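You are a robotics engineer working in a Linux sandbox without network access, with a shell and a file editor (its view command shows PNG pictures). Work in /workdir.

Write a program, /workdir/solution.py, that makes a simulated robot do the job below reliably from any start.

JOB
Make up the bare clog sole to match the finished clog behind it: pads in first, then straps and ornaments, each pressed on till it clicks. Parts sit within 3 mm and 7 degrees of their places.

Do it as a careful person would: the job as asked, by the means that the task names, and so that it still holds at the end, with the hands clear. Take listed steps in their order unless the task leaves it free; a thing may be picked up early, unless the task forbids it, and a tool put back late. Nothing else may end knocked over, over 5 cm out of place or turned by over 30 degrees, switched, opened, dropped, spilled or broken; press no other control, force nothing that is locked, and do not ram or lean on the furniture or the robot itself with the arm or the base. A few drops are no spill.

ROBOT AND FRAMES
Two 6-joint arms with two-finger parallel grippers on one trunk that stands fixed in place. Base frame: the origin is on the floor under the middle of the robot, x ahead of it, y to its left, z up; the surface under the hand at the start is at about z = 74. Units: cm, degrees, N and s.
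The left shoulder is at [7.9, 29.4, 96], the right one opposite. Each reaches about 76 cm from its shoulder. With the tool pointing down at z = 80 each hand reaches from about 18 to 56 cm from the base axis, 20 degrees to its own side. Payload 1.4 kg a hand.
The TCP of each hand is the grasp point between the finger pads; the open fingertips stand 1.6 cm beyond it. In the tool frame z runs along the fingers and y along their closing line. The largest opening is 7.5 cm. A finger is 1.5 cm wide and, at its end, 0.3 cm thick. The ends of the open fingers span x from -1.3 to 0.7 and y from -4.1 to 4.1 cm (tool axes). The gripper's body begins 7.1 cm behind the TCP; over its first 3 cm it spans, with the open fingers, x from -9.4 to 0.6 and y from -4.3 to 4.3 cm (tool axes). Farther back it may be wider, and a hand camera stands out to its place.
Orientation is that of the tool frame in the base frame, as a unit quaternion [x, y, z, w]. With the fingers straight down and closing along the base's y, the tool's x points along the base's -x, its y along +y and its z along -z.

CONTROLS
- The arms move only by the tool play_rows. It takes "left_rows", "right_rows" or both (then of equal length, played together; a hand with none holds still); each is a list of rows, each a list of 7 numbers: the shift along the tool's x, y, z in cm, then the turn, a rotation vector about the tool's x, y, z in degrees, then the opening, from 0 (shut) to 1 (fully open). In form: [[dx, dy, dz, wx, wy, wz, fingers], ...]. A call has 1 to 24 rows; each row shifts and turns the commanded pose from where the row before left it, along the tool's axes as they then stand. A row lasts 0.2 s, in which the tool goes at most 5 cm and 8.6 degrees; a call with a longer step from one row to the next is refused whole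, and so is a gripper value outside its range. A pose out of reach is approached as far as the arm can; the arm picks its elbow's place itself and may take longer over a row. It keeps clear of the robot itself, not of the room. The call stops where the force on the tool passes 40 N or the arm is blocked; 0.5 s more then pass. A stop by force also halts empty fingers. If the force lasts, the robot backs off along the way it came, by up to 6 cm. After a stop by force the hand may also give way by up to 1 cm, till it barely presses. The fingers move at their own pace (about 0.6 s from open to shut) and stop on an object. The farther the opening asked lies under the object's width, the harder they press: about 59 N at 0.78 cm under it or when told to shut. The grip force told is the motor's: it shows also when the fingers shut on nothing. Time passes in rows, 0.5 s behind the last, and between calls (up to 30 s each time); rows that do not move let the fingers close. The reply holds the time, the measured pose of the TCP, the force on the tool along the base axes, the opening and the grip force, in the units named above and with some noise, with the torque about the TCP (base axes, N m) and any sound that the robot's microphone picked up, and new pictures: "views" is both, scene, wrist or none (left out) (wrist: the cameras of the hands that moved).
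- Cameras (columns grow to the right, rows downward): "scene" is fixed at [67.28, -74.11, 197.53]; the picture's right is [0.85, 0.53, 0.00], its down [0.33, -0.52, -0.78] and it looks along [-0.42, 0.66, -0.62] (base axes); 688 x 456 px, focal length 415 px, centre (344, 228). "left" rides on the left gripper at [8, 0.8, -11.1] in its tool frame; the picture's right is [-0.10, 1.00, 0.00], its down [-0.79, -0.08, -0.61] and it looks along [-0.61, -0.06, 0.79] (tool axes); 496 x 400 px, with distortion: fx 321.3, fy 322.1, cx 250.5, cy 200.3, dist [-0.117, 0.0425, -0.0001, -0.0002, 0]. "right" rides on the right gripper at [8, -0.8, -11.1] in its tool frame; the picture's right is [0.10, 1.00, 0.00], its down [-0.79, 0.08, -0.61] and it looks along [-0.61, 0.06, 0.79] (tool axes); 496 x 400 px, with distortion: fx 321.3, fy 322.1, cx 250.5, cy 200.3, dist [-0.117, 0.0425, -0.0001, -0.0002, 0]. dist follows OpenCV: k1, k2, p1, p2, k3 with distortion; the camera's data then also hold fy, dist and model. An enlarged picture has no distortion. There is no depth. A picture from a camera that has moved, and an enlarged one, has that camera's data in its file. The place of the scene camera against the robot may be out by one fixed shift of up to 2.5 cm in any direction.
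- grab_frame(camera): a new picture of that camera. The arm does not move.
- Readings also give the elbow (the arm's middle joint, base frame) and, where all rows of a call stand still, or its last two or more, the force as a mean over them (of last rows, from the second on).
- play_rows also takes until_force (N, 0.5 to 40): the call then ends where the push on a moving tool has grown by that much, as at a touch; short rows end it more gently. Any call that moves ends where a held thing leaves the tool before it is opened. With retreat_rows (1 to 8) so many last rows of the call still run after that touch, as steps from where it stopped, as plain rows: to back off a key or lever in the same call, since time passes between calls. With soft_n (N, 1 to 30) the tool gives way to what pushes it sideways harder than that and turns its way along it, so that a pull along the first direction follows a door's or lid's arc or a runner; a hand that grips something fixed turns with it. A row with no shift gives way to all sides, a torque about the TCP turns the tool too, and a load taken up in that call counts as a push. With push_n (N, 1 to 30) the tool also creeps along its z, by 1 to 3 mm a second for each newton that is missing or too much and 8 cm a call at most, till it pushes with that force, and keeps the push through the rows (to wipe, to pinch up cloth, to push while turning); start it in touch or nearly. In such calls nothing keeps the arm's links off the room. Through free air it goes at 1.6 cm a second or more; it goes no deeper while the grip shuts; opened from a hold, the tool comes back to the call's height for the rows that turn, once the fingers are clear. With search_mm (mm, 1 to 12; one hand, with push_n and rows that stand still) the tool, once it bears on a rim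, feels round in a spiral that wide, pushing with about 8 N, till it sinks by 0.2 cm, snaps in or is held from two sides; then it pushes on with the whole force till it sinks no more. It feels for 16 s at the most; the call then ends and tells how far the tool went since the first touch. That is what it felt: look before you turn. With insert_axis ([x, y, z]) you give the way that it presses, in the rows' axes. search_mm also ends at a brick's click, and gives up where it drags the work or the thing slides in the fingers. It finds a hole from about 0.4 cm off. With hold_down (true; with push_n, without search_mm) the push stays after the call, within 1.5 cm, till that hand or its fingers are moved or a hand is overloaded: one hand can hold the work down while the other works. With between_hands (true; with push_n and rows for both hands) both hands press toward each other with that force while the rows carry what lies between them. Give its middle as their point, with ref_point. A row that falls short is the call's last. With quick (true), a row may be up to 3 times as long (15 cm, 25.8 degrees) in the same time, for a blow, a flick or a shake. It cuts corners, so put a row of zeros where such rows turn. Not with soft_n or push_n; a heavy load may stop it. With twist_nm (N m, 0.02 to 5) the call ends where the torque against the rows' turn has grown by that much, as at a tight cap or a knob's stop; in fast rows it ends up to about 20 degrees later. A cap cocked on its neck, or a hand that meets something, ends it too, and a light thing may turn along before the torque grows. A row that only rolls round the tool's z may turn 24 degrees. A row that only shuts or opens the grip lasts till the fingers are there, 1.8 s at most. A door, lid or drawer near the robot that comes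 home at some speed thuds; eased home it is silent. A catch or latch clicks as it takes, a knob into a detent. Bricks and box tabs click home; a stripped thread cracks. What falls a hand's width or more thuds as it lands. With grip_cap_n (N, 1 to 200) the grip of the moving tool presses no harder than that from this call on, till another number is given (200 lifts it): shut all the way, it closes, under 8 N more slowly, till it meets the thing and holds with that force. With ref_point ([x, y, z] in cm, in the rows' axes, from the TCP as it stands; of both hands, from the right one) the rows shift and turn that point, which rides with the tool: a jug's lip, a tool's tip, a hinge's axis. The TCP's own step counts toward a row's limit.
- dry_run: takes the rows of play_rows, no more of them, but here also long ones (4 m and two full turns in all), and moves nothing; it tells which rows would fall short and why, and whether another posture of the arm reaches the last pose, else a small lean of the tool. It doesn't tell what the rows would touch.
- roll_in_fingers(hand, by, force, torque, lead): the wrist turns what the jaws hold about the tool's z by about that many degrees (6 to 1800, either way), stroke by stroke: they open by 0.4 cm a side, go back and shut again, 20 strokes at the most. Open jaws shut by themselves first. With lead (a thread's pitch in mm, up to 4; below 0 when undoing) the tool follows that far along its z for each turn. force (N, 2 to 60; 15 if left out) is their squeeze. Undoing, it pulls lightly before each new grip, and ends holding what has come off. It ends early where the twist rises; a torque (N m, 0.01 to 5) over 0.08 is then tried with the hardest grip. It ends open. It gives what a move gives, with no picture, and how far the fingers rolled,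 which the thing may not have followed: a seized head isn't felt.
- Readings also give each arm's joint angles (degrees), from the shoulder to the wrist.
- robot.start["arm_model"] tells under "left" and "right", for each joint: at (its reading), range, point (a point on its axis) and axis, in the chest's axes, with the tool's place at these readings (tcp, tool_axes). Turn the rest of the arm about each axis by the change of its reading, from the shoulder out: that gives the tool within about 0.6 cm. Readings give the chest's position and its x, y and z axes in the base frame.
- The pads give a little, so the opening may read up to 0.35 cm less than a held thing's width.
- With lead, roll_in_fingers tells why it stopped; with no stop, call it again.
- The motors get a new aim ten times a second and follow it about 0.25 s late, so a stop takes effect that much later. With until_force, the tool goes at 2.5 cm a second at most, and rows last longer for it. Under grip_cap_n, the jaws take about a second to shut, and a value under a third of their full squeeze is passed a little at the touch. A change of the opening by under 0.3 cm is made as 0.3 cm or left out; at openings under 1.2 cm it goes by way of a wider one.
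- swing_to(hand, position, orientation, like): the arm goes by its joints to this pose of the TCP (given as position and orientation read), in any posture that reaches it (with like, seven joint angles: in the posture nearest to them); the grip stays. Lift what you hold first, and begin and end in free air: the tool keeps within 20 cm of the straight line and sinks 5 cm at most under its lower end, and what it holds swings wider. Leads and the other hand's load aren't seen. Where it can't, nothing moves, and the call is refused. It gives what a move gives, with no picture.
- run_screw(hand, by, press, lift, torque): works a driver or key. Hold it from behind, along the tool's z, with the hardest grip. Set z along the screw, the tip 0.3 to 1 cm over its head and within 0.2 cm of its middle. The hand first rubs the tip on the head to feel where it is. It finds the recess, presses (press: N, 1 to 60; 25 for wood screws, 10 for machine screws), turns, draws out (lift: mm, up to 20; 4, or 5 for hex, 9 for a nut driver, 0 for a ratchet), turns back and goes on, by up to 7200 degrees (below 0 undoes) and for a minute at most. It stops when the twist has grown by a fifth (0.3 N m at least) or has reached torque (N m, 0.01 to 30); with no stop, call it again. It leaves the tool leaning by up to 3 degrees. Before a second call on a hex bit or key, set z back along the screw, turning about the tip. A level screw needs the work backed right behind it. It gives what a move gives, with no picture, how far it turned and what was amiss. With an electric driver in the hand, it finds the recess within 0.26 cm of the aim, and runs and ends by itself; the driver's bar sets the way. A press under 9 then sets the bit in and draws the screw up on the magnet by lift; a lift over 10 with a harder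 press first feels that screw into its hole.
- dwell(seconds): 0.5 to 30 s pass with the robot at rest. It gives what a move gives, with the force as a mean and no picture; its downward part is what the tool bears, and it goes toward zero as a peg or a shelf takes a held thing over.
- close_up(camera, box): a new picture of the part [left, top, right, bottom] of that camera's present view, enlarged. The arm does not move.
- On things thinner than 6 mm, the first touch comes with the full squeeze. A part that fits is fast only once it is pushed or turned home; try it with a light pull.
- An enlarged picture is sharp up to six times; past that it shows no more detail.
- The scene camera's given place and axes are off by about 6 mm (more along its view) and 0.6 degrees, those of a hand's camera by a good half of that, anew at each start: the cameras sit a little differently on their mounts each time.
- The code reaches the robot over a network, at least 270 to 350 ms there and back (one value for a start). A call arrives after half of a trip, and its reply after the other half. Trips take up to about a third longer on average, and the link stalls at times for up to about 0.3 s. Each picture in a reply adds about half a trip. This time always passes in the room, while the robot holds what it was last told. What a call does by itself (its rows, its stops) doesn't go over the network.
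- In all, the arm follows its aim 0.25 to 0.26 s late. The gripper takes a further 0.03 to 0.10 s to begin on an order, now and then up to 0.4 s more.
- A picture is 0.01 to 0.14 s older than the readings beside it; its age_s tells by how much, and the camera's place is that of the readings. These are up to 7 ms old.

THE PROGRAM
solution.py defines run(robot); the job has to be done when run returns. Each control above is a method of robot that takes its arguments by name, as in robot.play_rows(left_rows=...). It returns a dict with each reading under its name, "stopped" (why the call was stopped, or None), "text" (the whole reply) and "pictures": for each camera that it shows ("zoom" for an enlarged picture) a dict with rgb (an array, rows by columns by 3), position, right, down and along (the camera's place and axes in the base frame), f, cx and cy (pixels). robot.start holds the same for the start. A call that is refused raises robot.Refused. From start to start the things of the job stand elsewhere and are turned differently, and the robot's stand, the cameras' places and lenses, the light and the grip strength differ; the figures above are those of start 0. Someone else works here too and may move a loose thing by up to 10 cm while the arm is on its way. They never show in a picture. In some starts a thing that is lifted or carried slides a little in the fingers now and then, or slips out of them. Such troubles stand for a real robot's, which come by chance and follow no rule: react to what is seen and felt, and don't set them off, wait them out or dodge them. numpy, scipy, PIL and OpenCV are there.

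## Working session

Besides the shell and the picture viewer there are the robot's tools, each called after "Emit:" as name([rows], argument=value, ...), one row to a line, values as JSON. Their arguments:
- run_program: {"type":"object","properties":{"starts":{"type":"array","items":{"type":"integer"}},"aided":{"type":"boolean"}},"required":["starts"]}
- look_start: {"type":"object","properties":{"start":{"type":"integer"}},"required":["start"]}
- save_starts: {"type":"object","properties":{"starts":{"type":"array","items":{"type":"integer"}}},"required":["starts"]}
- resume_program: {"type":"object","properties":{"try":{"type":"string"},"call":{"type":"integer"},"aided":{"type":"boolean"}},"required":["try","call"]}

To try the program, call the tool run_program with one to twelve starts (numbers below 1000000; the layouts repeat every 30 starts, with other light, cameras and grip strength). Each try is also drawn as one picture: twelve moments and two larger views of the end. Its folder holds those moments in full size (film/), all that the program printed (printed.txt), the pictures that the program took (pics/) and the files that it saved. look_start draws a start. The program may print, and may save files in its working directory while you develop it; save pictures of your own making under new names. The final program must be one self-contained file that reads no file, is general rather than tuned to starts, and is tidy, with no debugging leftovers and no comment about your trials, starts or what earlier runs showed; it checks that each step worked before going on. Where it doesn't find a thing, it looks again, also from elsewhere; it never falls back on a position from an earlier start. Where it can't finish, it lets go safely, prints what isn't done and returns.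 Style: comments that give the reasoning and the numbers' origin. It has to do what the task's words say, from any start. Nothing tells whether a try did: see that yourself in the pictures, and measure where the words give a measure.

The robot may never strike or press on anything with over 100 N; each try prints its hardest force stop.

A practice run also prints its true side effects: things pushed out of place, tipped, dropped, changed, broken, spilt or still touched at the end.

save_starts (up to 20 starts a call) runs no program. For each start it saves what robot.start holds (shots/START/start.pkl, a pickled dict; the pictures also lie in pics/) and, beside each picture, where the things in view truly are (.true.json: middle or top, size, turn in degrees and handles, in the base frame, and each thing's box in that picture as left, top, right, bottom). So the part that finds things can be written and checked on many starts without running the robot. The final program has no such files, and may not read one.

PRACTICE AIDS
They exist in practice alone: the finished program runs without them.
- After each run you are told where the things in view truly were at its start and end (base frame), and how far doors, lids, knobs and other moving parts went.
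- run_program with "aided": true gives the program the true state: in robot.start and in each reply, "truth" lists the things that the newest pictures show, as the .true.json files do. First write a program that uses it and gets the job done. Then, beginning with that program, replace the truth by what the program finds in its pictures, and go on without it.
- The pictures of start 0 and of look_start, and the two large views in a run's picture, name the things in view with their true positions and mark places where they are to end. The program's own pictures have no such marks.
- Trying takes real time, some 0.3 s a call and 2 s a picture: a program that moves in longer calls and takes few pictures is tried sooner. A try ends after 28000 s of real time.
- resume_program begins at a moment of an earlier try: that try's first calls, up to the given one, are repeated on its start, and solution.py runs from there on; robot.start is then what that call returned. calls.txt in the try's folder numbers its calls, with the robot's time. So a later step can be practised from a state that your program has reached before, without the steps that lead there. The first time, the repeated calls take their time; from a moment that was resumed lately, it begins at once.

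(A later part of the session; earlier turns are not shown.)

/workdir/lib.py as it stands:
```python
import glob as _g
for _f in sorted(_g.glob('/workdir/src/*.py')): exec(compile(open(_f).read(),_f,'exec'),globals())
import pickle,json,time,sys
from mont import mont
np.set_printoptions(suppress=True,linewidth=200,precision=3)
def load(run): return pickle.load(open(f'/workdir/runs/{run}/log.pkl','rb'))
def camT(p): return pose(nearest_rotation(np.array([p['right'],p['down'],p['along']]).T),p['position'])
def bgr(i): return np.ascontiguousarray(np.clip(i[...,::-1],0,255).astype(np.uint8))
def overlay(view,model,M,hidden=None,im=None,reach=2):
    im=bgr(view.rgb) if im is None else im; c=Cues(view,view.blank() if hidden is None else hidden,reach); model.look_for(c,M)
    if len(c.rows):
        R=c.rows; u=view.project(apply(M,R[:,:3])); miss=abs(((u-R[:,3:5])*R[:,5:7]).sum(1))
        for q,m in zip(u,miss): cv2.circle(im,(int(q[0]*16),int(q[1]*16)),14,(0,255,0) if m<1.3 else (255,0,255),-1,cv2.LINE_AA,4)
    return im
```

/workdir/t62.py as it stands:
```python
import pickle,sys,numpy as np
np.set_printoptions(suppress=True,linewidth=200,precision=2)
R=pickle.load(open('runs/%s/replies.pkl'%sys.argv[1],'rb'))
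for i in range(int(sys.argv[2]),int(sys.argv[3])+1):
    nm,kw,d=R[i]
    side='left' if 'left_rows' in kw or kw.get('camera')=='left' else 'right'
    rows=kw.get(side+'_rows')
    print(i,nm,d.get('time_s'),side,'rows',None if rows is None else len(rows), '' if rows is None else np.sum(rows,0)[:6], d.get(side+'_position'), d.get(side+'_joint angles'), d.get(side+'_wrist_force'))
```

```bash
cd /workdir && sed -n '/^\[334 /,/^\[361 /p;/^\[387 .*MOVE/,/^\[426 /p' runs/033_start51/log.txt | cut -c1-190; python3 t62.py 033_start51 398 406; python3 replay.py 033_start51 337 348 986 1059 402 401
```

```text
[334 532s] MEASURE round pad [-0.09  0.1  -0.01 -0.38 -0.01 -0.68] score 0.95 vs truth [ 1.51 -0.75  0.58] yaw -107.1/-107.0 tilt 0
[337 541s] PRINT The round pad: the sole was not where it had been seen.
[339 547s] find_sole [60.21 17.46 77.81] -106.9
[341 552s]   sole [60.58 17.58 77.8 ] -106.9 score 1.00 vs truth [ 1.29 -0.52  0.4 ] yaw -106.9/-107.0 tilt 0
[344 559s]   sole [60.9  17.35 77.9 ] -107.0 score 1.00 vs truth [ 1.61 -0.75  0.5 ] yaw -107.0/-107.0 tilt 0
[345 559s] MEASURE round pad [-0.09  0.1  -0.01 -0.55  0.13 -0.39] score 0.95 vs truth [ 1.51 -0.85  0.5 ] yaw -107.0/-107.0 tilt 0
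[348 569s] PRINT The round pad: the sole was not where it had been seen.
[350 575s] find_sole [60.1  17.49 77.77] -107.0
[352 579s]   sole [60.34 17.56 77.75] -107.0 score 1.00 vs truth [ 1.04 -0.54  0.35] yaw -107.0/-107.0 tilt 0
[355 586s]   sole [60.3  17.45 77.66] -107.0 score 1.00 vs truth [ 1.01 -0.65  0.26] yaw -107.0/-107.0 tilt 0
[356 586s] MEASURE round pad [-0.09  0.1  -0.03 -0.39  0.31 -0.11] score 0.95 vs truth [ 0.91 -0.75  0.26] yaw -107.0/-107.0 tilt 0
[359 596s]   sole [59.46 17.52 77.45] -107.0 score 1.00 vs truth [ 0.16 -0.59  0.05] yaw -107.0/-107.0 tilt 0
[361 599s]   sole [59.57 17.55 77.4 ] -107.0 score 1.00 vs truth [ 0.27 -0.56 -0.  ] yaw -107.0/-107.0 tilt 0
[387 634s] MOVE yellow strap [68.18 35.49] lean 0 left tilt 39 width 2.0 home
[390 640s]   confirm yellow strap [68.37 35.63 73.97] lean 1 vs truth [ 0.39 -0.45 -0.04] yaw 101.1/-79.0 tilt 0
[393 644s]   confirm yellow strap [68.94 35.63 74.08] lean 1 vs truth [ 0.98 -0.47  0.07] yaw 101.4/-79.0 tilt 0
[398 651s]   settle True steps 4 [-0.16  0.04  0.01  0.08  0.07  0.15]
[399 653s]   gripped gap 1.92 of 2.00
[402 656s]   held gap 1.92 [-0.5   0.02  0.37  0.65  0.56 -0.51] score 0.94 vs truth [ 2.71 -0.34  0.22] yaw 101.4/-79.0 tilt 3
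[403 659s]    TEXT stopped in row 9 (left hand): the arm was blocked; the commanded pose is now the measured one
[403 659s] PRINT The yellow strap: the arm was stopped on its way.
[405 664s] find_sole [60.34 17.42 77.81] -107.0
[422 688s]   touch_down True load 3.2 
[422 688s]   let go, load 3.2 gap 1.92
[425 692s] MOVE yellow strap [48.45 19.54] lean 0 left tilt 30 width 2.0 home
[429 698s]   confirm yellow strap [48.26 19.77 74.07] lean 1 vs truth [ 0.25 -0.64  0.01] yaw 59.1/-121.0 tilt 0
[432 702s]   confirm yellow strap [48.47 19.59 73.98] lean 1 vs truth [ 0.29 -0.71 -0.01] yaw 59.0/-121.0 tilt 0
[436 707s]   settle True steps 3 [-0.   -0.01  0.03  0.09 -0.34 -0.2 ]
[437 709s]   gripped gap 1.92 of 2.00
[440 712s]   held gap 1.92 [ 0.03  0.02  0.09 -0.07 -0.04 -0.74] score 0.87 vs truth [ 0.31 -0.66 -0.05] yaw 59.7/-121.0 tilt 1
[444 719s]   held gap 1.92 [ 0.02  0.01  0.12  0.32  0.08 -0.61] score 0.97 vs truth [ 0.29 -0.62  0.13] yaw 72.5/-107.0 tilt 0
[444 719s]   sole [59.65 17.52 77.61] -106.9 score 1.00 vs truth [ 0.35 -0.58  0.21] yaw -106.9/-107.0 tilt 0
[446 723s]   sole [59.68 17.44 77.56] -106.9 score 0.94 vs truth [ 0.38 -0.66  0.16] yaw -106.9/-107.0 tilt 0
[449 726s]   held gap 1.92 [ 0.02  0.01  0.11  0.23 -0.03 -0.56] score 0.97 vs truth [ 0.32 -0.73  0.14] yaw 73.1/-107.0 tilt 0
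[449 726s]   sole [59.63 17.43 77.53] -106.9 score 0.96 vs truth [ 0.33 -0.67  0.13] yaw -106.9/-107.0 tilt 0
[449 726s]     off [ 0.08 -0.1   1.98 -0.7  -0.22  0.02] load 1.5
[450 727s]     off [ 0.08 -0.07  1.69 -0.47 -0.16  0.18] load 0.1
[451 728s]     off [ 0.04 -0.02  1.59 -0.32 -0.04  0.19] load 0.9
[452 729s]     off [ 0.    0.02  1.4  -0.17  0.05  0.17] load 0.4
[453 730s]     off [-0.    0.01  1.32 -0.12  0.06  0.17] load 0.9
[456 733s]   held gap 1.92 [ 0.02  0.01  0.12  0.35 -0.09 -0.59] score 0.97 vs truth [ 0.37 -0.8   0.15] yaw 73.2/-107.0 tilt 0
[456 733s]   sole [59.66 17.42 77.55] -106.9 score 0.97 vs truth [ 0.37 -0.68  0.15] yaw -106.9/-107.0 tilt 0
[456 733s]     off [-0.01 -0.01  1.18 -0.24  0.16  0.16] load 0.2
[457 734s]     off [-0.02 -0.05  1.09 -0.28  0.17  0.16] load 0.7
[458 735s]     off [-0.   -0.12  1.   -0.38  0.09  0.  ] load 0.5
[459 736s]     off [ 0.   -0.06  0.71 -0.2   0.07  0.  ] load 0.2
[460 737s]     off [ 0.   -0.06  0.62 -0.21  0.07  0.  ] load 0.9
[463 740s]   held gap 1.92 [ 0.03  0.01  0.11  0.41 -0.08 -0.54] score 0.87 vs truth [ 0.3  -0.8   0.17] yaw 73.0/-107.0 tilt 0
[463 740s]   sole [59.67 17.4  77.56] -106.9 score 0.96 vs truth [ 0.37 -0.7   0.16] yaw -106.9/-107.0 tilt 0
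[463 740s]     off [ 0.01 -0.03  0.49 -0.11  0.09 -0.08] load 0.9
[463 740s] IN yellow strap True steps 16
[469 746s]   touch_down True load 4.9 
[472 750s]    TEXT heard: snap
[473 752s] PRESS [7, 11, 11, 4] CLICK 
[473 752s]   let go, load 4.0 gap 1.92
[476 756s] MOVE red strap [63.5  43.29] lean 0 left tilt 35 width 2.0 home
[480 763s]   confirm red strap [63.29 43.32 74.03] lean 0 vs truth [ 0.31 -0.56 -0.07] yaw 92.4/-87.0 tilt 0
[483 767s]   confirm red strap [63.64 43.41 73.96] lean 0 vs truth [ 0.47 -0.48 -0.04] yaw 92.3/-87.0 tilt 0
[495 781s]   settle True steps 11 [-0.02 -0.1  -0.06 -0.33  0.33 -0.  ]
[496 783s]   gripped gap 1.92 of 2.00
[499 785s]   held gap 1.92 [ 0.02 -0.01 -0.03 -0.48 -0.41  0.5 ] score 0.97 vs truth [ 0.48 -0.44 -0.05] yaw 92.1/-87.0 tilt 1
[503 793s]   held gap 1.90 [ 0.31  0.    0.36  0.26 -1.42 -0.28] score 0.94 vs truth [ 0.24 -0.53  0.09] yaw 72.9/-107.0 tilt 2
[503 793s]   sole [59.66 17.58 77.43] -106.6 score 0.99 vs truth [ 0.37 -0.52  0.03] yaw -106.6/-107.0 tilt 0
[505 797s]   sole [59.74 17.63 77.49] -106.2 score 0.96 vs truth [ 0.44 -0.46  0.09] yaw -106.2/-107.0 tilt 0
[508 800s]   held gap 1.90 [ 0.3   0.    0.38  0.22 -1.17 -0.28] score 0.93 vs truth [ 0.26 -0.75  0.13] yaw 73.7/-106.0 tilt 0
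[508 800s]   sole [59.66 17.48 77.53] -106.8 score 0.87 vs truth [ 0.37 -0.61  0.13] yaw -106.8/-107.0 tilt 0
[508 800s]     off [-0.05 -0.18  1.94 -0.48  0.04  0.48] load 1.2
[509 802s]     off [-0.05  0.03  1.65  0.04  0.04  0.49] load 1.2
[510 803s]     off [-0.03  0.07  1.47  0.21 -0.06  0.35] load 1.2
[511 804s]     off [-0.03  0.07  1.35  0.25 -0.06  0.35] load 1.1
[512 805s]     off [-0.12  0.03  1.06  0.1   0.12  0.1 ] load 1.0
[515 807s]   held gap 1.90 [ 0.3   0.    0.37  0.2  -1.28 -0.3 ] score 0.85 vs truth [ 0.26 -0.75  0.07] yaw 73.3/-106.0 tilt 0
[515 807s]   sole [59.61 17.44 77.49] -106.8 score 0.89 vs truth [ 0.31 -0.67  0.09] yaw -106.8/-107.0 tilt 0
[515 807s]     off [-0.05 -0.    1.01 -0.02 -0.05  0.17] load 1.1
[516 809s]     off [ 0.   -0.07  0.92 -0.13  0.1  -0.  ] load 0.8
[517 810s]     off [ 0.01 -0.03  0.78 -0.03  0.07 -0.04] load 0.4
[518 811s]     off [ 0.02  0.03  0.48 -0.09  0.04 -0.09] load 0.0
[518 811s] IN red strap True steps 12
[525 818s]   touch_down True load 3.8 
[528 821s]    TEXT heard: snap
[529 823s] PRESS [6, 10, 12, 4] CLICK 
[529 823s]   let go, load 3.5 gap 1.90
[532 828s] MOVE blue strap [50.67 40.32] lean 1 left tilt 22 width 2.0 home
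[536 834s]   confirm blue strap [50.41 40.17 73.93] lean 1 vs truth [ 0.25 -0.49 -0.19] yaw 79.4/-100.0 tilt 0
[539 838s]   confirm blue strap [50.55 40.3  73.81] lean 2 vs truth [ 0.24 -0.38 -0.19] yaw 80.3/-100.0 tilt 0
[542 842s]   settle True steps 2 [ 0.04 -0.15 -0.01 -0.51 -0.27  0.2 ]
[543 844s]   gripped gap 1.92 of 2.00
[546 846s]   held gap 1.92 [-0.09 -0.01  0.01 -0.77  1.83  0.95] score 0.82 vs truth [ 0.24 -0.43 -0.23] yaw 79.2/-100.0 tilt 1
[550 854s]   held gap 1.92 [-0.07 -0.01 -0.04 -0.9   1.31  0.81] score 0.89 vs truth [ 0.33 -0.55  0.21] yaw 73.0/-107.0 tilt 1
[550 854s]   sole [59.74 17.54 77.55] -106.8 score 0.91 vs truth [ 0.45 -0.55  0.15] yaw -106.8/-107.0 tilt 0
[552 858s]   sole [59.94 17.44 77.62] -107.0 score 0.84 vs truth [ 0.65 -0.66  0.22] yaw -107.0/-107.0 tilt 0
[555 860s]   held gap 1.92 [-0.07 -0.01 -0.03 -0.96  1.54  0.75] score 0.85 vs truth [ 0.47 -0.72  0.19] yaw 72.9/-107.0 tilt 1
[555 860s]   sole [59.86 17.43 77.55] -107.1 score 0.91 vs truth [ 0.56 -0.68  0.15] yaw -107.1/-107.0 tilt 0
[555 860s]     off [-0.02  0.02  1.77  0.06 -0.25 -0.05] load 0.5
[556 862s]     off [-0.    0.01  1.61  0.16 -0.24 -0.03] load 0.8
[557 863s]     off [ 0.1   0.    1.44  0.04 -0.21  0.07] load 0.4
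[558 864s]     off [ 0.09  0.02  1.26  0.19 -0.2   0.07] load 1.1
[559 865s]     off [-0.03  0.1   1.11  0.3   0.1  -0.05] load 1.5
[562 867s]   held gap 1.92 [-0.08 -0.01 -0.02 -1.07  1.91  0.68] score 0.83 vs truth [ 0.44 -0.79  0.14] yaw 73.0/-107.0 tilt 1
[562 867s]   sole [59.82 17.43 77.53] -107.1 score 0.90 vs truth [ 0.53 -0.68  0.13] yaw -107.1/-107.0 tilt 0
[562 867s]     off [-0.    0.07  1.04  0.61 -0.01  0.09] load 0.5
[563 869s]     off [-0.    0.08  0.74  0.83  0.    0.09] load -0.1
[564 870s]     off [-0.01  0.11  0.68  0.86  0.    0.09] load 1.0
[565 871s]     off [ 0.01  0.08  0.61  0.8  -0.    0.1 ] load 1.3
[566 872s]     off [-0.01  0.16  0.16  0.81  0.2  -0.09] load 0.1
[566 872s] IN blue strap True steps 13
[570 876s]   touch_down True load 3.9 
[573 880s]    TEXT heard: snap
[574 882s] PRESS [8, 10, 12, 3] CLICK 
[574 882s]   let go, load 2.8 gap 1.92
[577 886s] MOVE brass ornament [ 46.87 -11.31] lean 0 left tilt 30 width 1.7 home
[581 893s]   confirm brass ornament [ 47.47 -11.53  74.09] lean 1 vs truth [ 0.39 -0.94  0.29] yaw -0.6/-68.0 tilt 0
[584 898s]   confirm brass ornament [ 47.33 -11.73  74.46] lean 1 vs truth [ 0.33 -1.21  0.54] yaw -0.2/-68.0 tilt 0
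[594 909s]   touch_down True load 3.7 
[594 909s]   felt z 74.45 seen 74.49
[602 917s]   settle True steps 8 [ 0.04  0.15 -0.06  0.62  0.22  0.15]
[603 919s]   gripped gap 1.54 of 1.70
[606 922s]   held gap 1.54 [-0.16 -0.    0.13 -0.12 -1.9   0.06] score 0.84 vs truth [ 0.53 -1.33  0.45] yaw -1.0/-74.0 tilt 1
[610 929s]   held gap 1.54 [-0.17 -0.02  0.13 -0.31 -1.96  0.16] score 0.82 vs truth [ 0.6  -0.83  0.12] yaw 13.0/-60.0 tilt 1
[610 929s]   sole [59.68 17.46 77.59] -106.9 score 0.91 vs truth [ 0.39 -0.65  0.19] yaw -106.9/-107.0 tilt 0
[612 933s]   sole [59.7  17.42 77.59] -107.0 score 0.93 vs truth [ 0.41 -0.69  0.19] yaw -107.0/-107.0 tilt 0
[615 935s]   held gap 1.54 [-0.17 -0.02  0.13 -0.41 -1.99  0.2 ] score 0.80 vs truth [ 0.52 -0.94  0.16] yaw 12.8/-61.0 tilt 1
[615 935s]   sole [59.66 17.4  77.59] -107.0 score 0.92 vs truth [ 0.37 -0.71  0.19] yaw -107.0/-107.0 tilt 0
[615 935s]     off [-0.03 -0.03  1.26  0.1  -0.13 -0.25] load 1.4
[616 937s]     off [ 0.06 -0.08  1.12  0.03 -0.3  -0.23] load 0.9
[617 938s]     off [ 0.11  0.03  1.02  0.31 -0.43 -0.05] load 0.2
[618 939s]     off [-0.03  0.05  0.55  0.33 -0.09 -0.15] load 1.1
[619 940s]     off [-0.04  0.05  0.5   0.37 -0.04 -0.15] load 1.3
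[622 942s]   held gap 1.54 [-0.17 -0.02  0.13 -0.51 -2.12  0.25] score 0.78 vs truth [ 0.58 -0.93  0.09] yaw 13.1/-60.0 tilt 1
[622 942s]   sole [59.68 17.4  77.56] -107.0 score 0.94 vs truth [ 0.38 -0.7   0.16] yaw -107.0/-107.0 tilt 0
[622 942s]     off [-0.09 -0.    0.43  0.12 -0.06  0.07] load 0.9
[623 944s]     off [-0.08 -0.01  0.43  0.1  -0.09  0.07] load 1.4
[624 945s]     off [-0.08 -0.01  0.42  0.1  -0.08  0.07] load 1.8
[625 946s]     off [-0.09  0.    0.38  0.08 -0.08  0.07] load 3.1
[626 947s]     off [-0.05  0.01  0.38 -0.3   0.06  0.04] load 5.9
[629 949s]   held gap 1.54 [-0.17 -0.03  0.13 -0.54 -2.13  0.26] score 0.80 vs truth [ 0.5  -0.9   0.17] yaw 13.0/-60.0 tilt 1
[629 949s]   sole [59.68 17.41 77.58] -106.9 score 0.91 vs truth [ 0.39 -0.69  0.18] yaw -106.9/-107.0 tilt 0
[629 949s]     off [ 0.38 -0.3   0.59 -0.97 -0.92 -0.02] load 0.8
[630 951s]     off [ 0.39 -0.29  0.59 -0.94 -0.95  0.01] load -0.7
[631 952s]     off [ 0.34 -0.21  0.53 -0.72 -0.78  0.05] load 0.3
[632 953s]     off [ 0.11 -0.13  0.47 -0.43 -0.38 -0.01] load -0.3
[633 954s]     off [-0.02 -0.06  0.44 -0.04 -0.2  -0.1 ] load -0.4
[636 956s]   held gap 1.54 [-0.17 -0.03  0.13 -0.56 -2.16  0.27] score 0.82 vs truth [ 0.53 -0.84  0.06] yaw 12.9/-61.0 tilt 1
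[636 956s]   sole [59.65 17.43 77.54] -106.8 score 0.92 vs truth [ 0.35 -0.67  0.14] yaw -106.8/-107.0 tilt 0
[636 956s]     off [-0.04 -0.04  0.43 -0.03 -0.2  -0.25] load 0.3
[637 958s]     off [ 0.01 -0.06  0.47 -0.07 -0.28 -0.24] load 0.5
[638 959s]     off [ 0.02 -0.07  0.44 -0.09 -0.31 -0.24] load 1.2
[639 960s]     off [ 0.06 -0.1   0.49 -0.08 -0.3  -0.24] load 1.7
[640 961s]     off [ 0.01 -0.06  0.41 -0.01 -0.2  -0.24] load 2.1
[643 963s]   held gap 1.54 [-0.17 -0.03  0.13 -0.58 -2.15  0.28] score 0.82 vs truth [ 0.48 -0.85  0.05] yaw 13.3/-60.0 tilt 1
[643 963s]   sole [59.65 17.42 77.53] -106.9 score 0.89 vs truth [ 0.35 -0.68  0.13] yaw -106.9/-107.0 tilt 0
[643 963s]     off [ 0.02 -0.07  0.43 -0.14 -0.17  0.22] load 2.7
[644 965s]     off [ 0.01 -0.04  0.41 -0.09 -0.17  0.25] load 3.0
[645 966s]     off [ 0.01 -0.02  0.42 -0.09 -0.17  0.27] load 3.1
[646 967s]     off [ 0.05 -0.04  0.44 -0.12 -0.22  0.27] load 2.5
[647 968s]     off [ 0.07 -0.06  0.48 -0.15 -0.26  0.27] load 2.5
[650 970s]   held gap 1.54 [-0.17 -0.03  0.13 -0.59 -2.17  0.28] score 0.82 vs truth [ 0.56 -0.83  0.09] yaw 13.0/-61.0 tilt 1
[650 970s]   sole [59.68 17.44 77.58] -106.8 score 0.91 vs truth [ 0.38 -0.65  0.18] yaw -106.8/-107.0 tilt 0
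[650 970s]     off [ 0.05 -0.06  0.42 -0.21 -0.2  -0.21] load 2.6
[653 975s] PRESS [6, 10, 0] no click 
[653 975s]     off [ 0.14 -0.09  0.46 -0.19 -0.2  -0.23] load -0.3
[654 976s]     off [ 0.14 -0.09  0.46 -0.19 -0.2  -0.23] load 0.9
[655 977s]     off [ 0.12 -0.07  0.4  -0.2  -0.21 -0.22] load 2.2
[656 978s]     off [ 0.16 -0.1   0.45 -0.24 -0.26 -0.21] load 2.0
[659 980s]   held gap 1.54 [-0.16 -0.03  0.13 -0.59 -2.22  0.28] score 0.78 vs truth [ 0.59 -0.81  0.13] yaw 13.0/-61.0 tilt 1
[659 980s]   sole [59.67 17.47 77.58] -106.9 score 0.90 vs truth [ 0.37 -0.63  0.18] yaw -106.9/-107.0 tilt 0
[659 980s]     off [ 0.2  -0.11  0.37 -0.32 -0.3  -0.14] load 0.7
[660 982s]     off [ 0.2  -0.11  0.37 -0.32 -0.3  -0.14] load 0.3
[661 983s]     off [ 0.21 -0.07  0.35 -0.33 -0.3  -0.1 ] load -0.6
[662 984s]     off [ 0.21 -0.08  0.37 -0.34 -0.32 -0.1 ] load -0.5
[663 985s]     off [-0.23  0.32  0.45  0.55  0.73  0.3 ] load -1.5
[666 987s]   held gap 1.51 [-0.17 -0.03  0.13 -0.63 -2.16  0.29] score 0.86 vs truth [ 0.57 -0.88  0.13] yaw 13.5/-60.0 tilt 2
[666 987s]   sole [59.7  17.41 77.59] -106.8 score 0.94 vs truth [ 0.4  -0.69  0.19] yaw -106.8/-107.0 tilt 0
[666 987s]     off [-0.27  0.4   0.45  0.78  0.77  0.3 ] load -1.7
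[667 989s]     off [-0.31  0.43  0.42  0.76  0.75  0.3 ] load -0.1
[668 990s]     off [-0.26  0.4   0.42  0.51  0.48  0.13] load -0.4
[669 991s]     off [-0.17  0.35  0.46  0.42  0.41  0.13] load -0.8
[670 992s]     off [-0.13  0.22  0.54  0.08  0.38  0.01] load -1.3
[673 994s]   held gap 1.51 [-0.16 -0.03  0.13 -0.64 -2.2   0.3 ] score 0.80 vs truth [ 0.56 -0.89  0.1 ] yaw 13.1/-61.0 tilt 1
[673 994s]   sole [59.69 17.43 77.54] -106.8 score 0.91 vs truth [ 0.39 -0.67  0.14] yaw -106.8/-107.0 tilt 0
[673 994s]     off [ 0.07  0.08  0.66 -0.18 -0.16 -0.15] load -0.4
[674 996s]     off [ 0.17  0.01  0.64 -0.4  -0.48 -0.16] load 0.3
[675 997s]     off [ 0.2  -0.01  0.7  -0.42 -0.51 -0.16] load -0.5
< truncated lines 184-260 >
...lower ornament [43.96 23.69 74.28] lean 0 vs truth [-0.13 -0.55  0.21] yaw 60.0/-89.0 tilt 0
[849 1230s]   touch_down True load 3.8 
[849 1230s]   felt z 73.98 seen 74.16
[861 1243s]   settle True steps 12 [ 0.    0.03 -0.08  0.02  0.06 -0.02]
[862 1245s]   gripped gap 2.64 of 2.70
[865 1248s]   held gap 2.64 [-0.06  0.01 -0.06 -0.29 -0.29  0.61] score 0.92 vs truth [-0.06 -0.58 -0.04] yaw 59.3/-90.0 tilt 0
[870 1260s]   held gap 2.64 [-0.09  0.   -0.08 -0.31  0.24  0.56] score 0.62 vs truth [ 0.75 -1.03  0.43] yaw -136.8/74.0 tilt 4
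[870 1260s]   sole [60.2  17.12 77.8 ] -107.1 score 0.83 vs truth [ 0.91 -0.99  0.4 ] yaw -107.1/-107.0 tilt 0
[870 1260s] PRINT The flower ornament: the way down is no longer free.
[872 1266s] find_sole [59.74 17.52 77.54] -107.1
[883 1284s]   touch_down True load 4.1 
[883 1284s]   let go, load 4.1 gap 2.62
[886 1289s] MOVE flower ornament [43.94 23.73] lean 0 left tilt 23 width 2.7 home
[890 1295s]   confirm flower ornament [43.63 23.64 74.14] lean 0 vs truth [-0.18 -0.62  0.18] yaw 60.5/-89.0 tilt 0
[893 1299s]   confirm flower ornament [43.71 23.64 74.28] lean 0 vs truth [-0.07 -0.6   0.18] yaw 60.6/-89.0 tilt 0
[901 1308s]   touch_down True load 3.6 
[901 1308s]   felt z 73.99 seen 74.13
[909 1317s]   settle True steps 8 [-0.04  0.11 -0.01  0.28  0.26  0.  ]
[910 1319s]   gripped gap 2.62 of 2.70
[913 1321s]   held gap 2.62 [ 0.03  0.01  0.02  0.02  0.04 -0.13] score 0.92 vs truth [-0.01 -0.56 -0.05] yaw 60.7/-89.0 tilt 1
[918 1333s]   held gap 2.62 [ 0.    0.    0.01  0.01  0.17 -0.16] score 0.60 vs truth [ 0.66 -1.07  0.39] yaw -137.0/74.0 tilt 2
[918 1333s]   sole [60.13 17.15 77.79] -107.1 score 0.88 vs truth [ 0.83 -0.96  0.39] yaw -107.1/-107.0 tilt 0
[920 1337s]   sole [60.65 16.95 77.85] -107.1 score 0.90 vs truth [ 1.35 -1.16  0.45] yaw -107.1/-107.0 tilt 0
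[923 1339s]   held gap 2.62 [-0.    0.01  0.01  0.06  0.53 -0.35] score 0.66 vs truth [ 1.45 -1.37  0.5 ] yaw -136.8/74.0 tilt 2
[923 1339s]   sole [60.92 16.8  77.9 ] -107.0 score 0.91 vs truth [ 1.62 -1.3   0.5 ] yaw -107.0/-107.0 tilt 0
[923 1339s]     off [-0.01 -0.16  1.69  1.1   0.79  0.24] load 0.4
[924 1341s]     off [ 0.17 -0.67  0.26 -1.08  0.03  0.24] load -0.8
[925 1342s]     off [ 0.02 -0.09  0.74  0.28  0.36 -0.22] load -0.4
[926 1343s]     off [-0.22  0.59  1.76  2.59  1.18 -0.22] load 1.5
[927 1344s]     off [ 0.02  0.09  0.95  1.29  0.35 -0.23] load -0.2
[930 1346s]   held gap 2.62 [-0.    0.01  0.01  0.09  0.62 -0.42] score 0.67 vs truth [ 2.19 -1.73  0.62] yaw -137.2/73.0 tilt 3
[931 1348s]   sole [61.61 16.47 77.98] -107.1 score 0.93 vs truth [ 2.32 -1.63  0.58] yaw -107.1/-107.0 tilt 0
[931 1348s] PRINT The flower ornament: a straight move is out of reach.
[934 1356s] find_sole [59.5  17.6  77.41] -107.6
[943 1372s]   touch_down True load 4.4 
[943 1372s]   let go, load 4.4 gap 2.62
[946 1377s] MOVE flower ornament [43.2  24.16] lean 0 left tilt 23 width 2.7 home
[951 1389s]   confirm flower ornament [43.02 24.63 74.17] lean 0 vs truth [ 0.15 -0.58  0.27] yaw 62.0/-87.0 tilt 0
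[954 1393s]   confirm flower ornament [43.   24.56 74.28] lean 1 vs truth [ 0.13 -0.67  0.24] yaw 61.9/-87.0 tilt 0
[960 1400s]   touch_down True load 4.0 
[960 1400s]   felt z 74.09 seen 74.19
[970 1411s]   settle True steps 10 [ 0.06  0.03 -0.01  0.08 -0.31  0.14]
[971 1413s]   gripped gap 2.64 of 2.70
[974 1416s]   held gap 2.64 [-0.02  0.   -0.01 -0.06  0.22  0.25] score 0.71 vs truth [ 0.15 -0.63  0.13] yaw 61.8/-87.0 tilt 2
[978 1423s]   held gap 2.64 [-0.03  0.01 -0.02 -0.1   0.25  0.26] score 0.55 vs truth [ 0.69 -1.1   0.35] yaw -17.9/-167.0 tilt 1
[978 1423s]   sole [60.06 17.15 77.76] -107.7 score 0.92 vs truth [ 0.86 -0.96  0.36] yaw -107.7/-107.0 tilt 0
[980 1427s]   sole [60.35 17.01 77.37] -107.7 score 0.87 vs truth [ 1.15 -1.09 -0.03] yaw -107.7/-107.0 tilt 0
[983 1429s]   held gap 2.64 [-0.03  0.02 -0.02  0.06  0.29 -0.08] score 0.54 vs truth [ 0.49 -0.95 -0.26] yaw -17.2/-167.0 tilt 1
[984 1431s]   sole [60.5  16.86 77.72] -105.8 score 0.91 vs truth [ 1.19 -1.05  0.32] yaw -105.8/-105.0 tilt 0
[986 1435s] LIFT off ok
[986 1435s] PRINT The flower ornament: the sole was not where it had been seen.
[989 1443s] find_sole [59.82 17.35 77.54] -105.7
[1004 1464s]   touch_down True load 3.1 
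[1004 1464s]   let go, load 3.1 gap 2.62
[1007 1468s] MOVE flower ornament [44.65 19.77] lean 0 left tilt 39 width 2.7 home
[1011 1478s]   confirm flower ornament [44.45 19.92 74.07] lean 0 vs truth [-0.03 -0.61  0.06] yaw 151.5/2.0 tilt 0
[1014 1482s]   confirm flower ornament [44.61 19.71 74.04] lean 0 vs truth [ 0.12 -0.75  0.07] yaw 151.4/2.0 tilt 0
[1019 1489s]   touch_down True load 3.7 
[1019 1489s]   let go, load 3.7 gap 4.22
[1022 1493s] PRINT The flower ornament: the fingers didn't come down beside it.
[1025 1501s] find_sole [59.74 17.35 77.53] -105.5
[1028 1505s]   confirm flower ornament [44.31 19.86 74.07] lean 0 vs truth [-0.04 -0.42  0.08] yaw 31.6/2.0 tilt 0
[1028 1505s] MOVE flower ornament [44.36 19.88] lean 0 left tilt 35 width 2.7 home
[1031 1511s]   confirm flower ornament [44.4  19.76 74.05] lean 0 vs truth [ 0.14 -0.59  0.01] yaw 31.8/2.0 tilt 0
[1034 1516s]   confirm flower ornament [44.59 19.65 73.96] lean 0 vs truth [ 0.22 -0.65  0.01] yaw 31.8/2.0 tilt 0
[1042 1525s]   touch_down True load 4.6 
[1042 1525s]   felt z 73.88 seen 73.96
[1049 1532s]   settle True steps 7 [-0.07  0.09  0.    0.07  0.31  0.21]
[1050 1534s]   gripped gap 2.62 of 2.70
[1053 1537s]   held gap 2.62 [-0.21  0.    0.17  0.1   0.21  0.26] score 0.82 vs truth [ 0.4  -0.78 -0.09] yaw 31.5/2.0 tilt 1
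[1057 1546s]   held gap 2.62 [-0.15 -0.01  0.13 -0.18 -0.6   0.46] score 0.79 vs truth [ 1.4  -1.07  0.79] yaw -15.3/-45.0 tilt 0
[1057 1546s]   sole [59.54 17.34 76.89] -106.0 score 0.86 vs truth [ 0.25 -0.56 -0.51] yaw -106.0/-105.0 tilt 0
[1059 1549s] PRINT The flower ornament: the sole was not where it had been seen.
[1062 1555s] find_sole [59.76 17.35 77.45] -105.5
[1076 1574s]   touch_down True load 3.8 
[1076 1574s]   let go, load 3.8 gap 2.62
[1079 1579s] MOVE flower ornament [47.97 19.84] lean 0 left tilt 35 width 2.7 home
[1083 1586s]   confirm flower ornament [47.75 19.99 74.03] lean 0 vs truth [ 0.16 -0.65  0.01] yaw 30.0/0.0 tilt 0
[1086 1590s]   confirm flower ornament [47.92 19.88 73.97] lean 0 vs truth [ 0.22 -0.7   0.04] yaw 30.0/0.0 tilt 0
[1095 1600s]   touch_down True load 3.5 
[1095 1600s]   felt z 73.91 seen 73.99
[1104 1609s]   settle True steps 9 [-0.15  0.03  0.02  0.21  0.14 -0.07]
[1105 1611s]   gripped gap 2.62 of 2.70
[1108 1614s]   held gap 2.62 [-0.16  0.01  0.12  0.11  0.59 -0.06] score 0.81 vs truth [ 0.35 -0.69 -0.02] yaw 29.9/0.0 tilt 1
[1112 1622s]   held gap 2.62 [-0.1  -0.01  0.1  -0.29 -0.27 -0.03] score 0.87 vs truth [ 0.96 -0.87  0.58] yaw -15.3/-45.0 tilt 2
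[1112 1622s]   sole [60.49 17.03 77.79] -105.8 score 0.82 vs truth [ 1.21 -0.88  0.39] yaw -105.8/-105.0 tilt 0
[1112 1622s] PRINT The flower ornament: the way down is no longer free.
[1114 1628s] find_sole [59.86 17.38 77.52] -105.6
[1127 1646s]   touch_down True load 4.2 
[1127 1646s]   let go, load 4.2 gap 2.62
[1130 1651s] MOVE flower ornament [48.33 20.  ] lean 0 left tilt 30 width 2.7 home
[1134 1661s]   confirm flower ornament [48.   20.17 74.11] lean 0 vs truth [-0.13 -0.62  0.06] yaw 29.7/0.0 tilt 0
[1137 1665s]   confirm flower ornament [48.21 20.17 74.09] lean 0 vs truth [ 0.1  -0.61  0.05] yaw 29.6/0.0 tilt 0
[1146 1675s]   touch_down True load 3.1 
[1146 1675s]   felt z 73.85 seen 74.00
[1153 1682s]   settle True steps 7 [-0.11 -0.02  0.01 -0.14  0.55 -0.14]
[1154 1684s]   gripped gap 2.64 of 2.70
[1157 1687s]   held gap 2.64 [ 0.09  0.02  0.03  0.08 -3.99 -0.03] score 0.91 vs truth [ 0.04 -0.62 -0.09] yaw 29.8/0.0 tilt 0
[1162 1700s]   held gap 2.62 [ 0.04  0.01  0.25  0.06 -2.46 -0.03] score 0.82 vs truth [ 0.3  -0.85  0.27] yaw 164.0/134.0 tilt 6
[1162 1700s]   sole [59.81 17.22 77.66] -105.9 score 0.88 vs truth [ 0.52 -0.69  0.26] yaw -105.9/-105.0 tilt 0
[1164 1704s]   sole [59.86 17.19 77.71] -105.8 score 0.93 vs truth [ 0.57 -0.71  0.31] yaw -105.8/-105.0 tilt 0
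[1167 1707s]   held gap 2.62 [ 0.04  0.02  0.25  0.19 -2.5  -0.21] score 0.84 vs truth [ 0.35 -0.86  0.28] yaw 164.4/135.0 tilt 4
[1167 1707s]   sole [59.82 17.18 77.65] -105.9 score 0.92 vs truth [ 0.53 -0.73  0.25] yaw -105.9/-105.0 tilt 0
[1167 1707s]     off [-0.07 -0.22  1.93 -0.27  0.78  0.33] load 1.0
[1168 1708s]     off [ 0.11 -0.1   1.29 -0.44 -0.12  0.31] load 0.9
[1169 1710s]     off [ 0.13 -0.    1.19 -0.09 -0.24  0.25] load 0.0
[1170 1710s]     off [ 0.1   0.    1.07 -0.09 -0.26  0.25] load 1.3
[1171 1712s]     off [ 0.05  0.01  1.02 -0.07 -0.16  0.24] load 0.0
[1174 1714s]   held gap 2.62 [ 0.04  0.02  0.25  0.18 -2.53 -0.18] score 0.85 vs truth [ 0.28 -0.85  0.27] yaw 163.9/134.0 tilt 3
[1174 1714s]   sole [59.8  17.21 77.64] -105.8 score 0.95 vs truth [ 0.51 -0.7   0.24] yaw -105.8/-105.0 tilt 0
[1174 1714s]     off [-0.18  0.07  0.93  0.41  0.15 -0.28] load 0.4
[1175 1715s]     off [-0.17  0.07  0.92  0.41  0.14 -0.28] load 1.3
[1176 1716s]     off [ 0.06 -0.02  0.6   0.13 -0.46 -0.25] load 0.4
[1177 1717s]     off [ 0.1  -0.1   0.51 -0.1  -0.46  0.03] load -0.3
[1178 1718s]     off [ 0.09 -0.1   0.48 -0.08 -0.42  0.08] load 1.3
[1181 1721s]   held gap 2.62 [ 0.04  0.01  0.25  0.16 -2.57 -0.13] score 0.84 vs truth [ 0.27 -0.95  0.21] yaw 164.2/134.0 tilt 3
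[1181 1721s]   sole [59.79 17.15 77.6 ] -105.9 score 0.91 vs truth [ 0.5  -0.76  0.2 ] yaw -105.9/-105.0 tilt 0
[1181 1721s]     off [-0.   -0.15  0.5  -0.24  0.1   0.1 ] load 2.3
[1182 1722s]     off [ 0.   -0.16  0.49 -0.3   0.11  0.1 ] load 2.5
[1183 1723s]     off [-0.   -0.13  0.49 -0.3   0.13  0.08] load 2.6
[1184 1724s]     off [-0.03 -0.13  0.51 -0.27  0.22  0.13] load 2.1
[1185 1726s]     off [ 0.06 -0.09  0.37 -0.4   0.1   0.06] load 3.7
[1188 1728s]   held gap 2.62 [ 0.04  0.01  0.25  0.15 -2.59 -0.1 ] score 0.84 vs truth [ 0.28 -0.94  0.21] yaw 164.1/134.0 tilt 3
[1188 1728s]   sole [59.79 17.08 77.59] -105.9 score 0.91 vs truth [ 0.49 -0.83  0.19] yaw -105.9/-105.0 tilt 0
[1188 1728s]     off [-0.03 -0.12  0.5  -0.46  0.26  0.07] load 0.9
[1189 1730s]     off [-0.01 -0.11  0.48 -0.43  0.18  0.06] load 1.6
[1190 1731s]     off [-0.05  0.06  0.15  0.21 -0.04  0.05] load 1.2
[1190 1731s] IN flower ornament True steps 25
[1196 1737s]   touch_down True load 3.3 
[1197 1738s]    TEXT heard: snap
[1198 1740s] PRESS [7, 2] CLICK 
[1198 1740s]   let go, load 1.7 gap 2.62
[1201 1744s] MOVE brass ornament [47.74  7.41] lean 0 left tilt 30 width 1.7 home
[1204 1751s]   confirm brass ornament [47.97  7.28 74.  ] lean 0 vs truth [ 0.34 -0.83  0.03] yaw 2.4/-52.0 tilt 0
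[1207 1756s]   confirm brass ornament [47.93  7.18 74.09] lean 0 vs truth [ 0.27 -0.92  0.14] yaw 2.8/-52.0 tilt 0
[1214 1764s]   touch_down True load 4.4 
[1214 1764s]   felt z 74.09 seen 74.09
[1225 1775s]   settle True steps 11 [-0.13 -0.02 -0.07  0.02  0.32 -0.05]
[1226 1777s]   gripped gap 1.63 of 1.70
[1229 1780s]   held gap 1.63 [-0.05 -0.   -0.04 -0.25 -0.5   0.11] score 0.89 vs truth [ 0.22 -0.84  0.11] yaw 2.0/-52.0 tilt 1
[1233 1787s]   held gap 1.63 [-0.05 -0.02 -0.04 -0.52 -0.4   0.25] score 0.83 vs truth [ 0.36 -0.71  0.27] yaw 13.9/-40.0 tilt 1
[1233 1787s]   sole [59.79 17.3  77.56] -105.6 score 0.84 vs truth [ 0.49 -0.61  0.16] yaw -105.6/-105.0 tilt 0
[1235 1790s]   sole [59.73 17.32 77.52] -105.5 score 0.81 vs truth [ 0.43 -0.58  0.12] yaw -105.5/-105.0 tilt 0
[1238 1793s]   held gap 1.63 [-0.05 -0.02 -0.04 -0.68 -0.62  0.33] score 0.81 vs truth [ 0.29 -0.66  0.22] yaw 14.6/-39.0 tilt 1
[1238 1793s]   sole [59.72 17.32 77.51] -105.7 score 0.89 vs truth [ 0.42 -0.58  0.11] yaw -105.7/-105.0 tilt 0
[1238 1793s]     off [-0.01 -0.04  1.41 -0.29 -0.52  0.32] load 2.4
[1239 1795s]     off [-0.07 -0.01  1.1  -0.14 -0.23  0.32] load 1.1
[1240 1796s]     off [-0.1   0.01  0.96 -0.07 -0.1   0.32] load 1.3
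[1241 1797s]     off [-0.1   0.05  0.68  0.07  0.1   0.3 ] load 1.1
[1242 1798s]     off [ 0.07  0.03  0.61  0.02 -0.22  0.15] load 0.7
[1245 1800s]   held gap 1.63 [-0.05 -0.02 -0.04 -0.79 -0.54  0.37] score 0.78 vs truth [ 0.34 -0.7   0.19] yaw 14.3/-40.0 tilt 1
[1245 1800s]   sole [59.71 17.33 77.47] -105.6 score 0.90 vs truth [ 0.42 -0.57  0.07] yaw -105.6/-105.0 tilt 0
[1245 1800s]     off [ 0.15 -0.03  0.51 -0.06 -0.46 -0.07] load 1.8
[1246 1802s]     off [ 0.03 -0.02  0.22 -0.05 -0.   -0.16] load 0.5
[1246 1802s] IN brass ornament True steps 10
[1251 1807s]   touch_down True load 4.7 
[1252 1808s]    TEXT heard: snap
[1253 1810s] PRESS [7, 2] CLICK 
[1253 1810s]   let go, load 1.8 gap 1.63
[1258 1819s]   sole [59.58 17.34 77.45] -105.7 score 0.86 vs truth [ 0.28 -0.57  0.05] yaw -105.7/-105.0 tilt 0
[1261 1825s]   sole [59.78 17.32 77.48] -105.9 score 0.86 vs truth [ 0.48 -0.59  0.08] yaw -105.9/-105.0 tilt 0
[1262 1825s] MEASURE brass ornament [-0.   -0.    0.06  0.11  0.91 -0.12] score 0.91 vs truth [ 0.33 -0.69  0.08] yaw -105.9/-40.0 tilt 0
[1264 1832s]   sole [59.67 17.31 77.49] -105.7 score 0.97 vs truth [ 0.37 -0.59  0.09] yaw -105.7/-105.0 tilt 0
[1267 1838s]   sole [59.77 17.26 77.58] -105.8 score 0.73 vs truth [ 0.48 -0.65  0.18] yaw -105.8/-105.0 tilt 0
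[1268 1838s] MEASURE brass ornament [ 0.01  0.01  0.05 -0.58  0.36 -0.05] score 0.84 vs truth [ 0.22 -0.78  0.2 ] yaw -105.8/-58.0 tilt 0
[1270 1844s]   sole [59.67 17.36 77.44] -105.7 score 0.93 vs truth [ 0.38 -0.55  0.04] yaw -105.7/-105.0 tilt 0
[1273 1851s]   sole [59.77 17.3  77.52] -105.9 score 0.80 vs truth [ 0.48 -0.6   0.12] yaw -105.9/-105.0 tilt 0
[1274 1851s] MEASURE flower ornament [-0.   -0.    0.08  0.03  0.43  0.17] score 0.96 vs truth [ 0.29 -0.74  0.12] yaw -135.9/134.0 tilt 0
[1275 1856s] PRINT The clog is made up.
398 play_rows 650.9 left rows 2 [ 0.39 -0.06  0.07 -0.16  0.41  0.1 ] [68.36, 35.76, 77.18] [-3.7, 77.6, 0.0, 31.0, 37.5, 97.2, 3.9] [5.2, 0.3, 0.0]
399 play_rows 652.9 left rows 5 [ 0.  0.  0. -0. -0.  0.] [68.27, 35.76, 77.1] [-3.7, 77.4, 0.0, 31.5, 37.3, 97.2, 3.9] [-0.7, 0.3, 0.5]
400 play_rows 654.3 left rows 3 [-1.14 -0.05 -1.91  0.46  0.68  0.61] [67.11, 35.59, 76.54] [-3.6, 81.3, 0.0, 23.4, 45.6, 97.1, 3.7] [2.2, -0.3, -2.6]
401 play_rows 655.5 left rows 2 [ 0.  0.  0. -0.  0. -0.] [67.78, 35.63, 77.64] [-3.6, 81.0, 0.0, 22.2, 45.4, 97.1, 3.7] [7.0, 0.1, -2.1]
402 close_up None left rows None  None None None
403 play_rows 659.3 left rows 9 [  1.93   0.63 -13.45  -1.2    1.24  -0.16] [59.58, 33.91, 90.85] [-2.0, 39.1, 0.0, 72.7, 33.3, 98.4, 4.9] [-8.2, -0.4, -2.2]
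404 play_rows 662.4 left rows 11 [  4.77 -14.05  -6.31  12.16  23.19  23.79] [52.69, 20.25, 92.85] [12.7, 59.8, 0.0, 25.6, 86.7, 91.7, -3.2] [7.8, -1.8, 2.0]
405 play_rows 663.6 left rows 2 [ 0.  0.  0. -0. -0.  0.] [52.86, 20.21, 92.82] [12.7, 59.8, 0.0, 25.6, 86.3, 91.7, -3.2] [5.9, -1.1, 1.4]
406 play_rows 668.8 left rows 19 [ 13.34   0.86  -1.64  12.35 -26.33  12.24] [40.56, 25.75, 88.36] [0.0, 4.6, 0.0, 126.2, 20.0, 69.1, -23.6] [-2.9, 0.0, -0.8]
```

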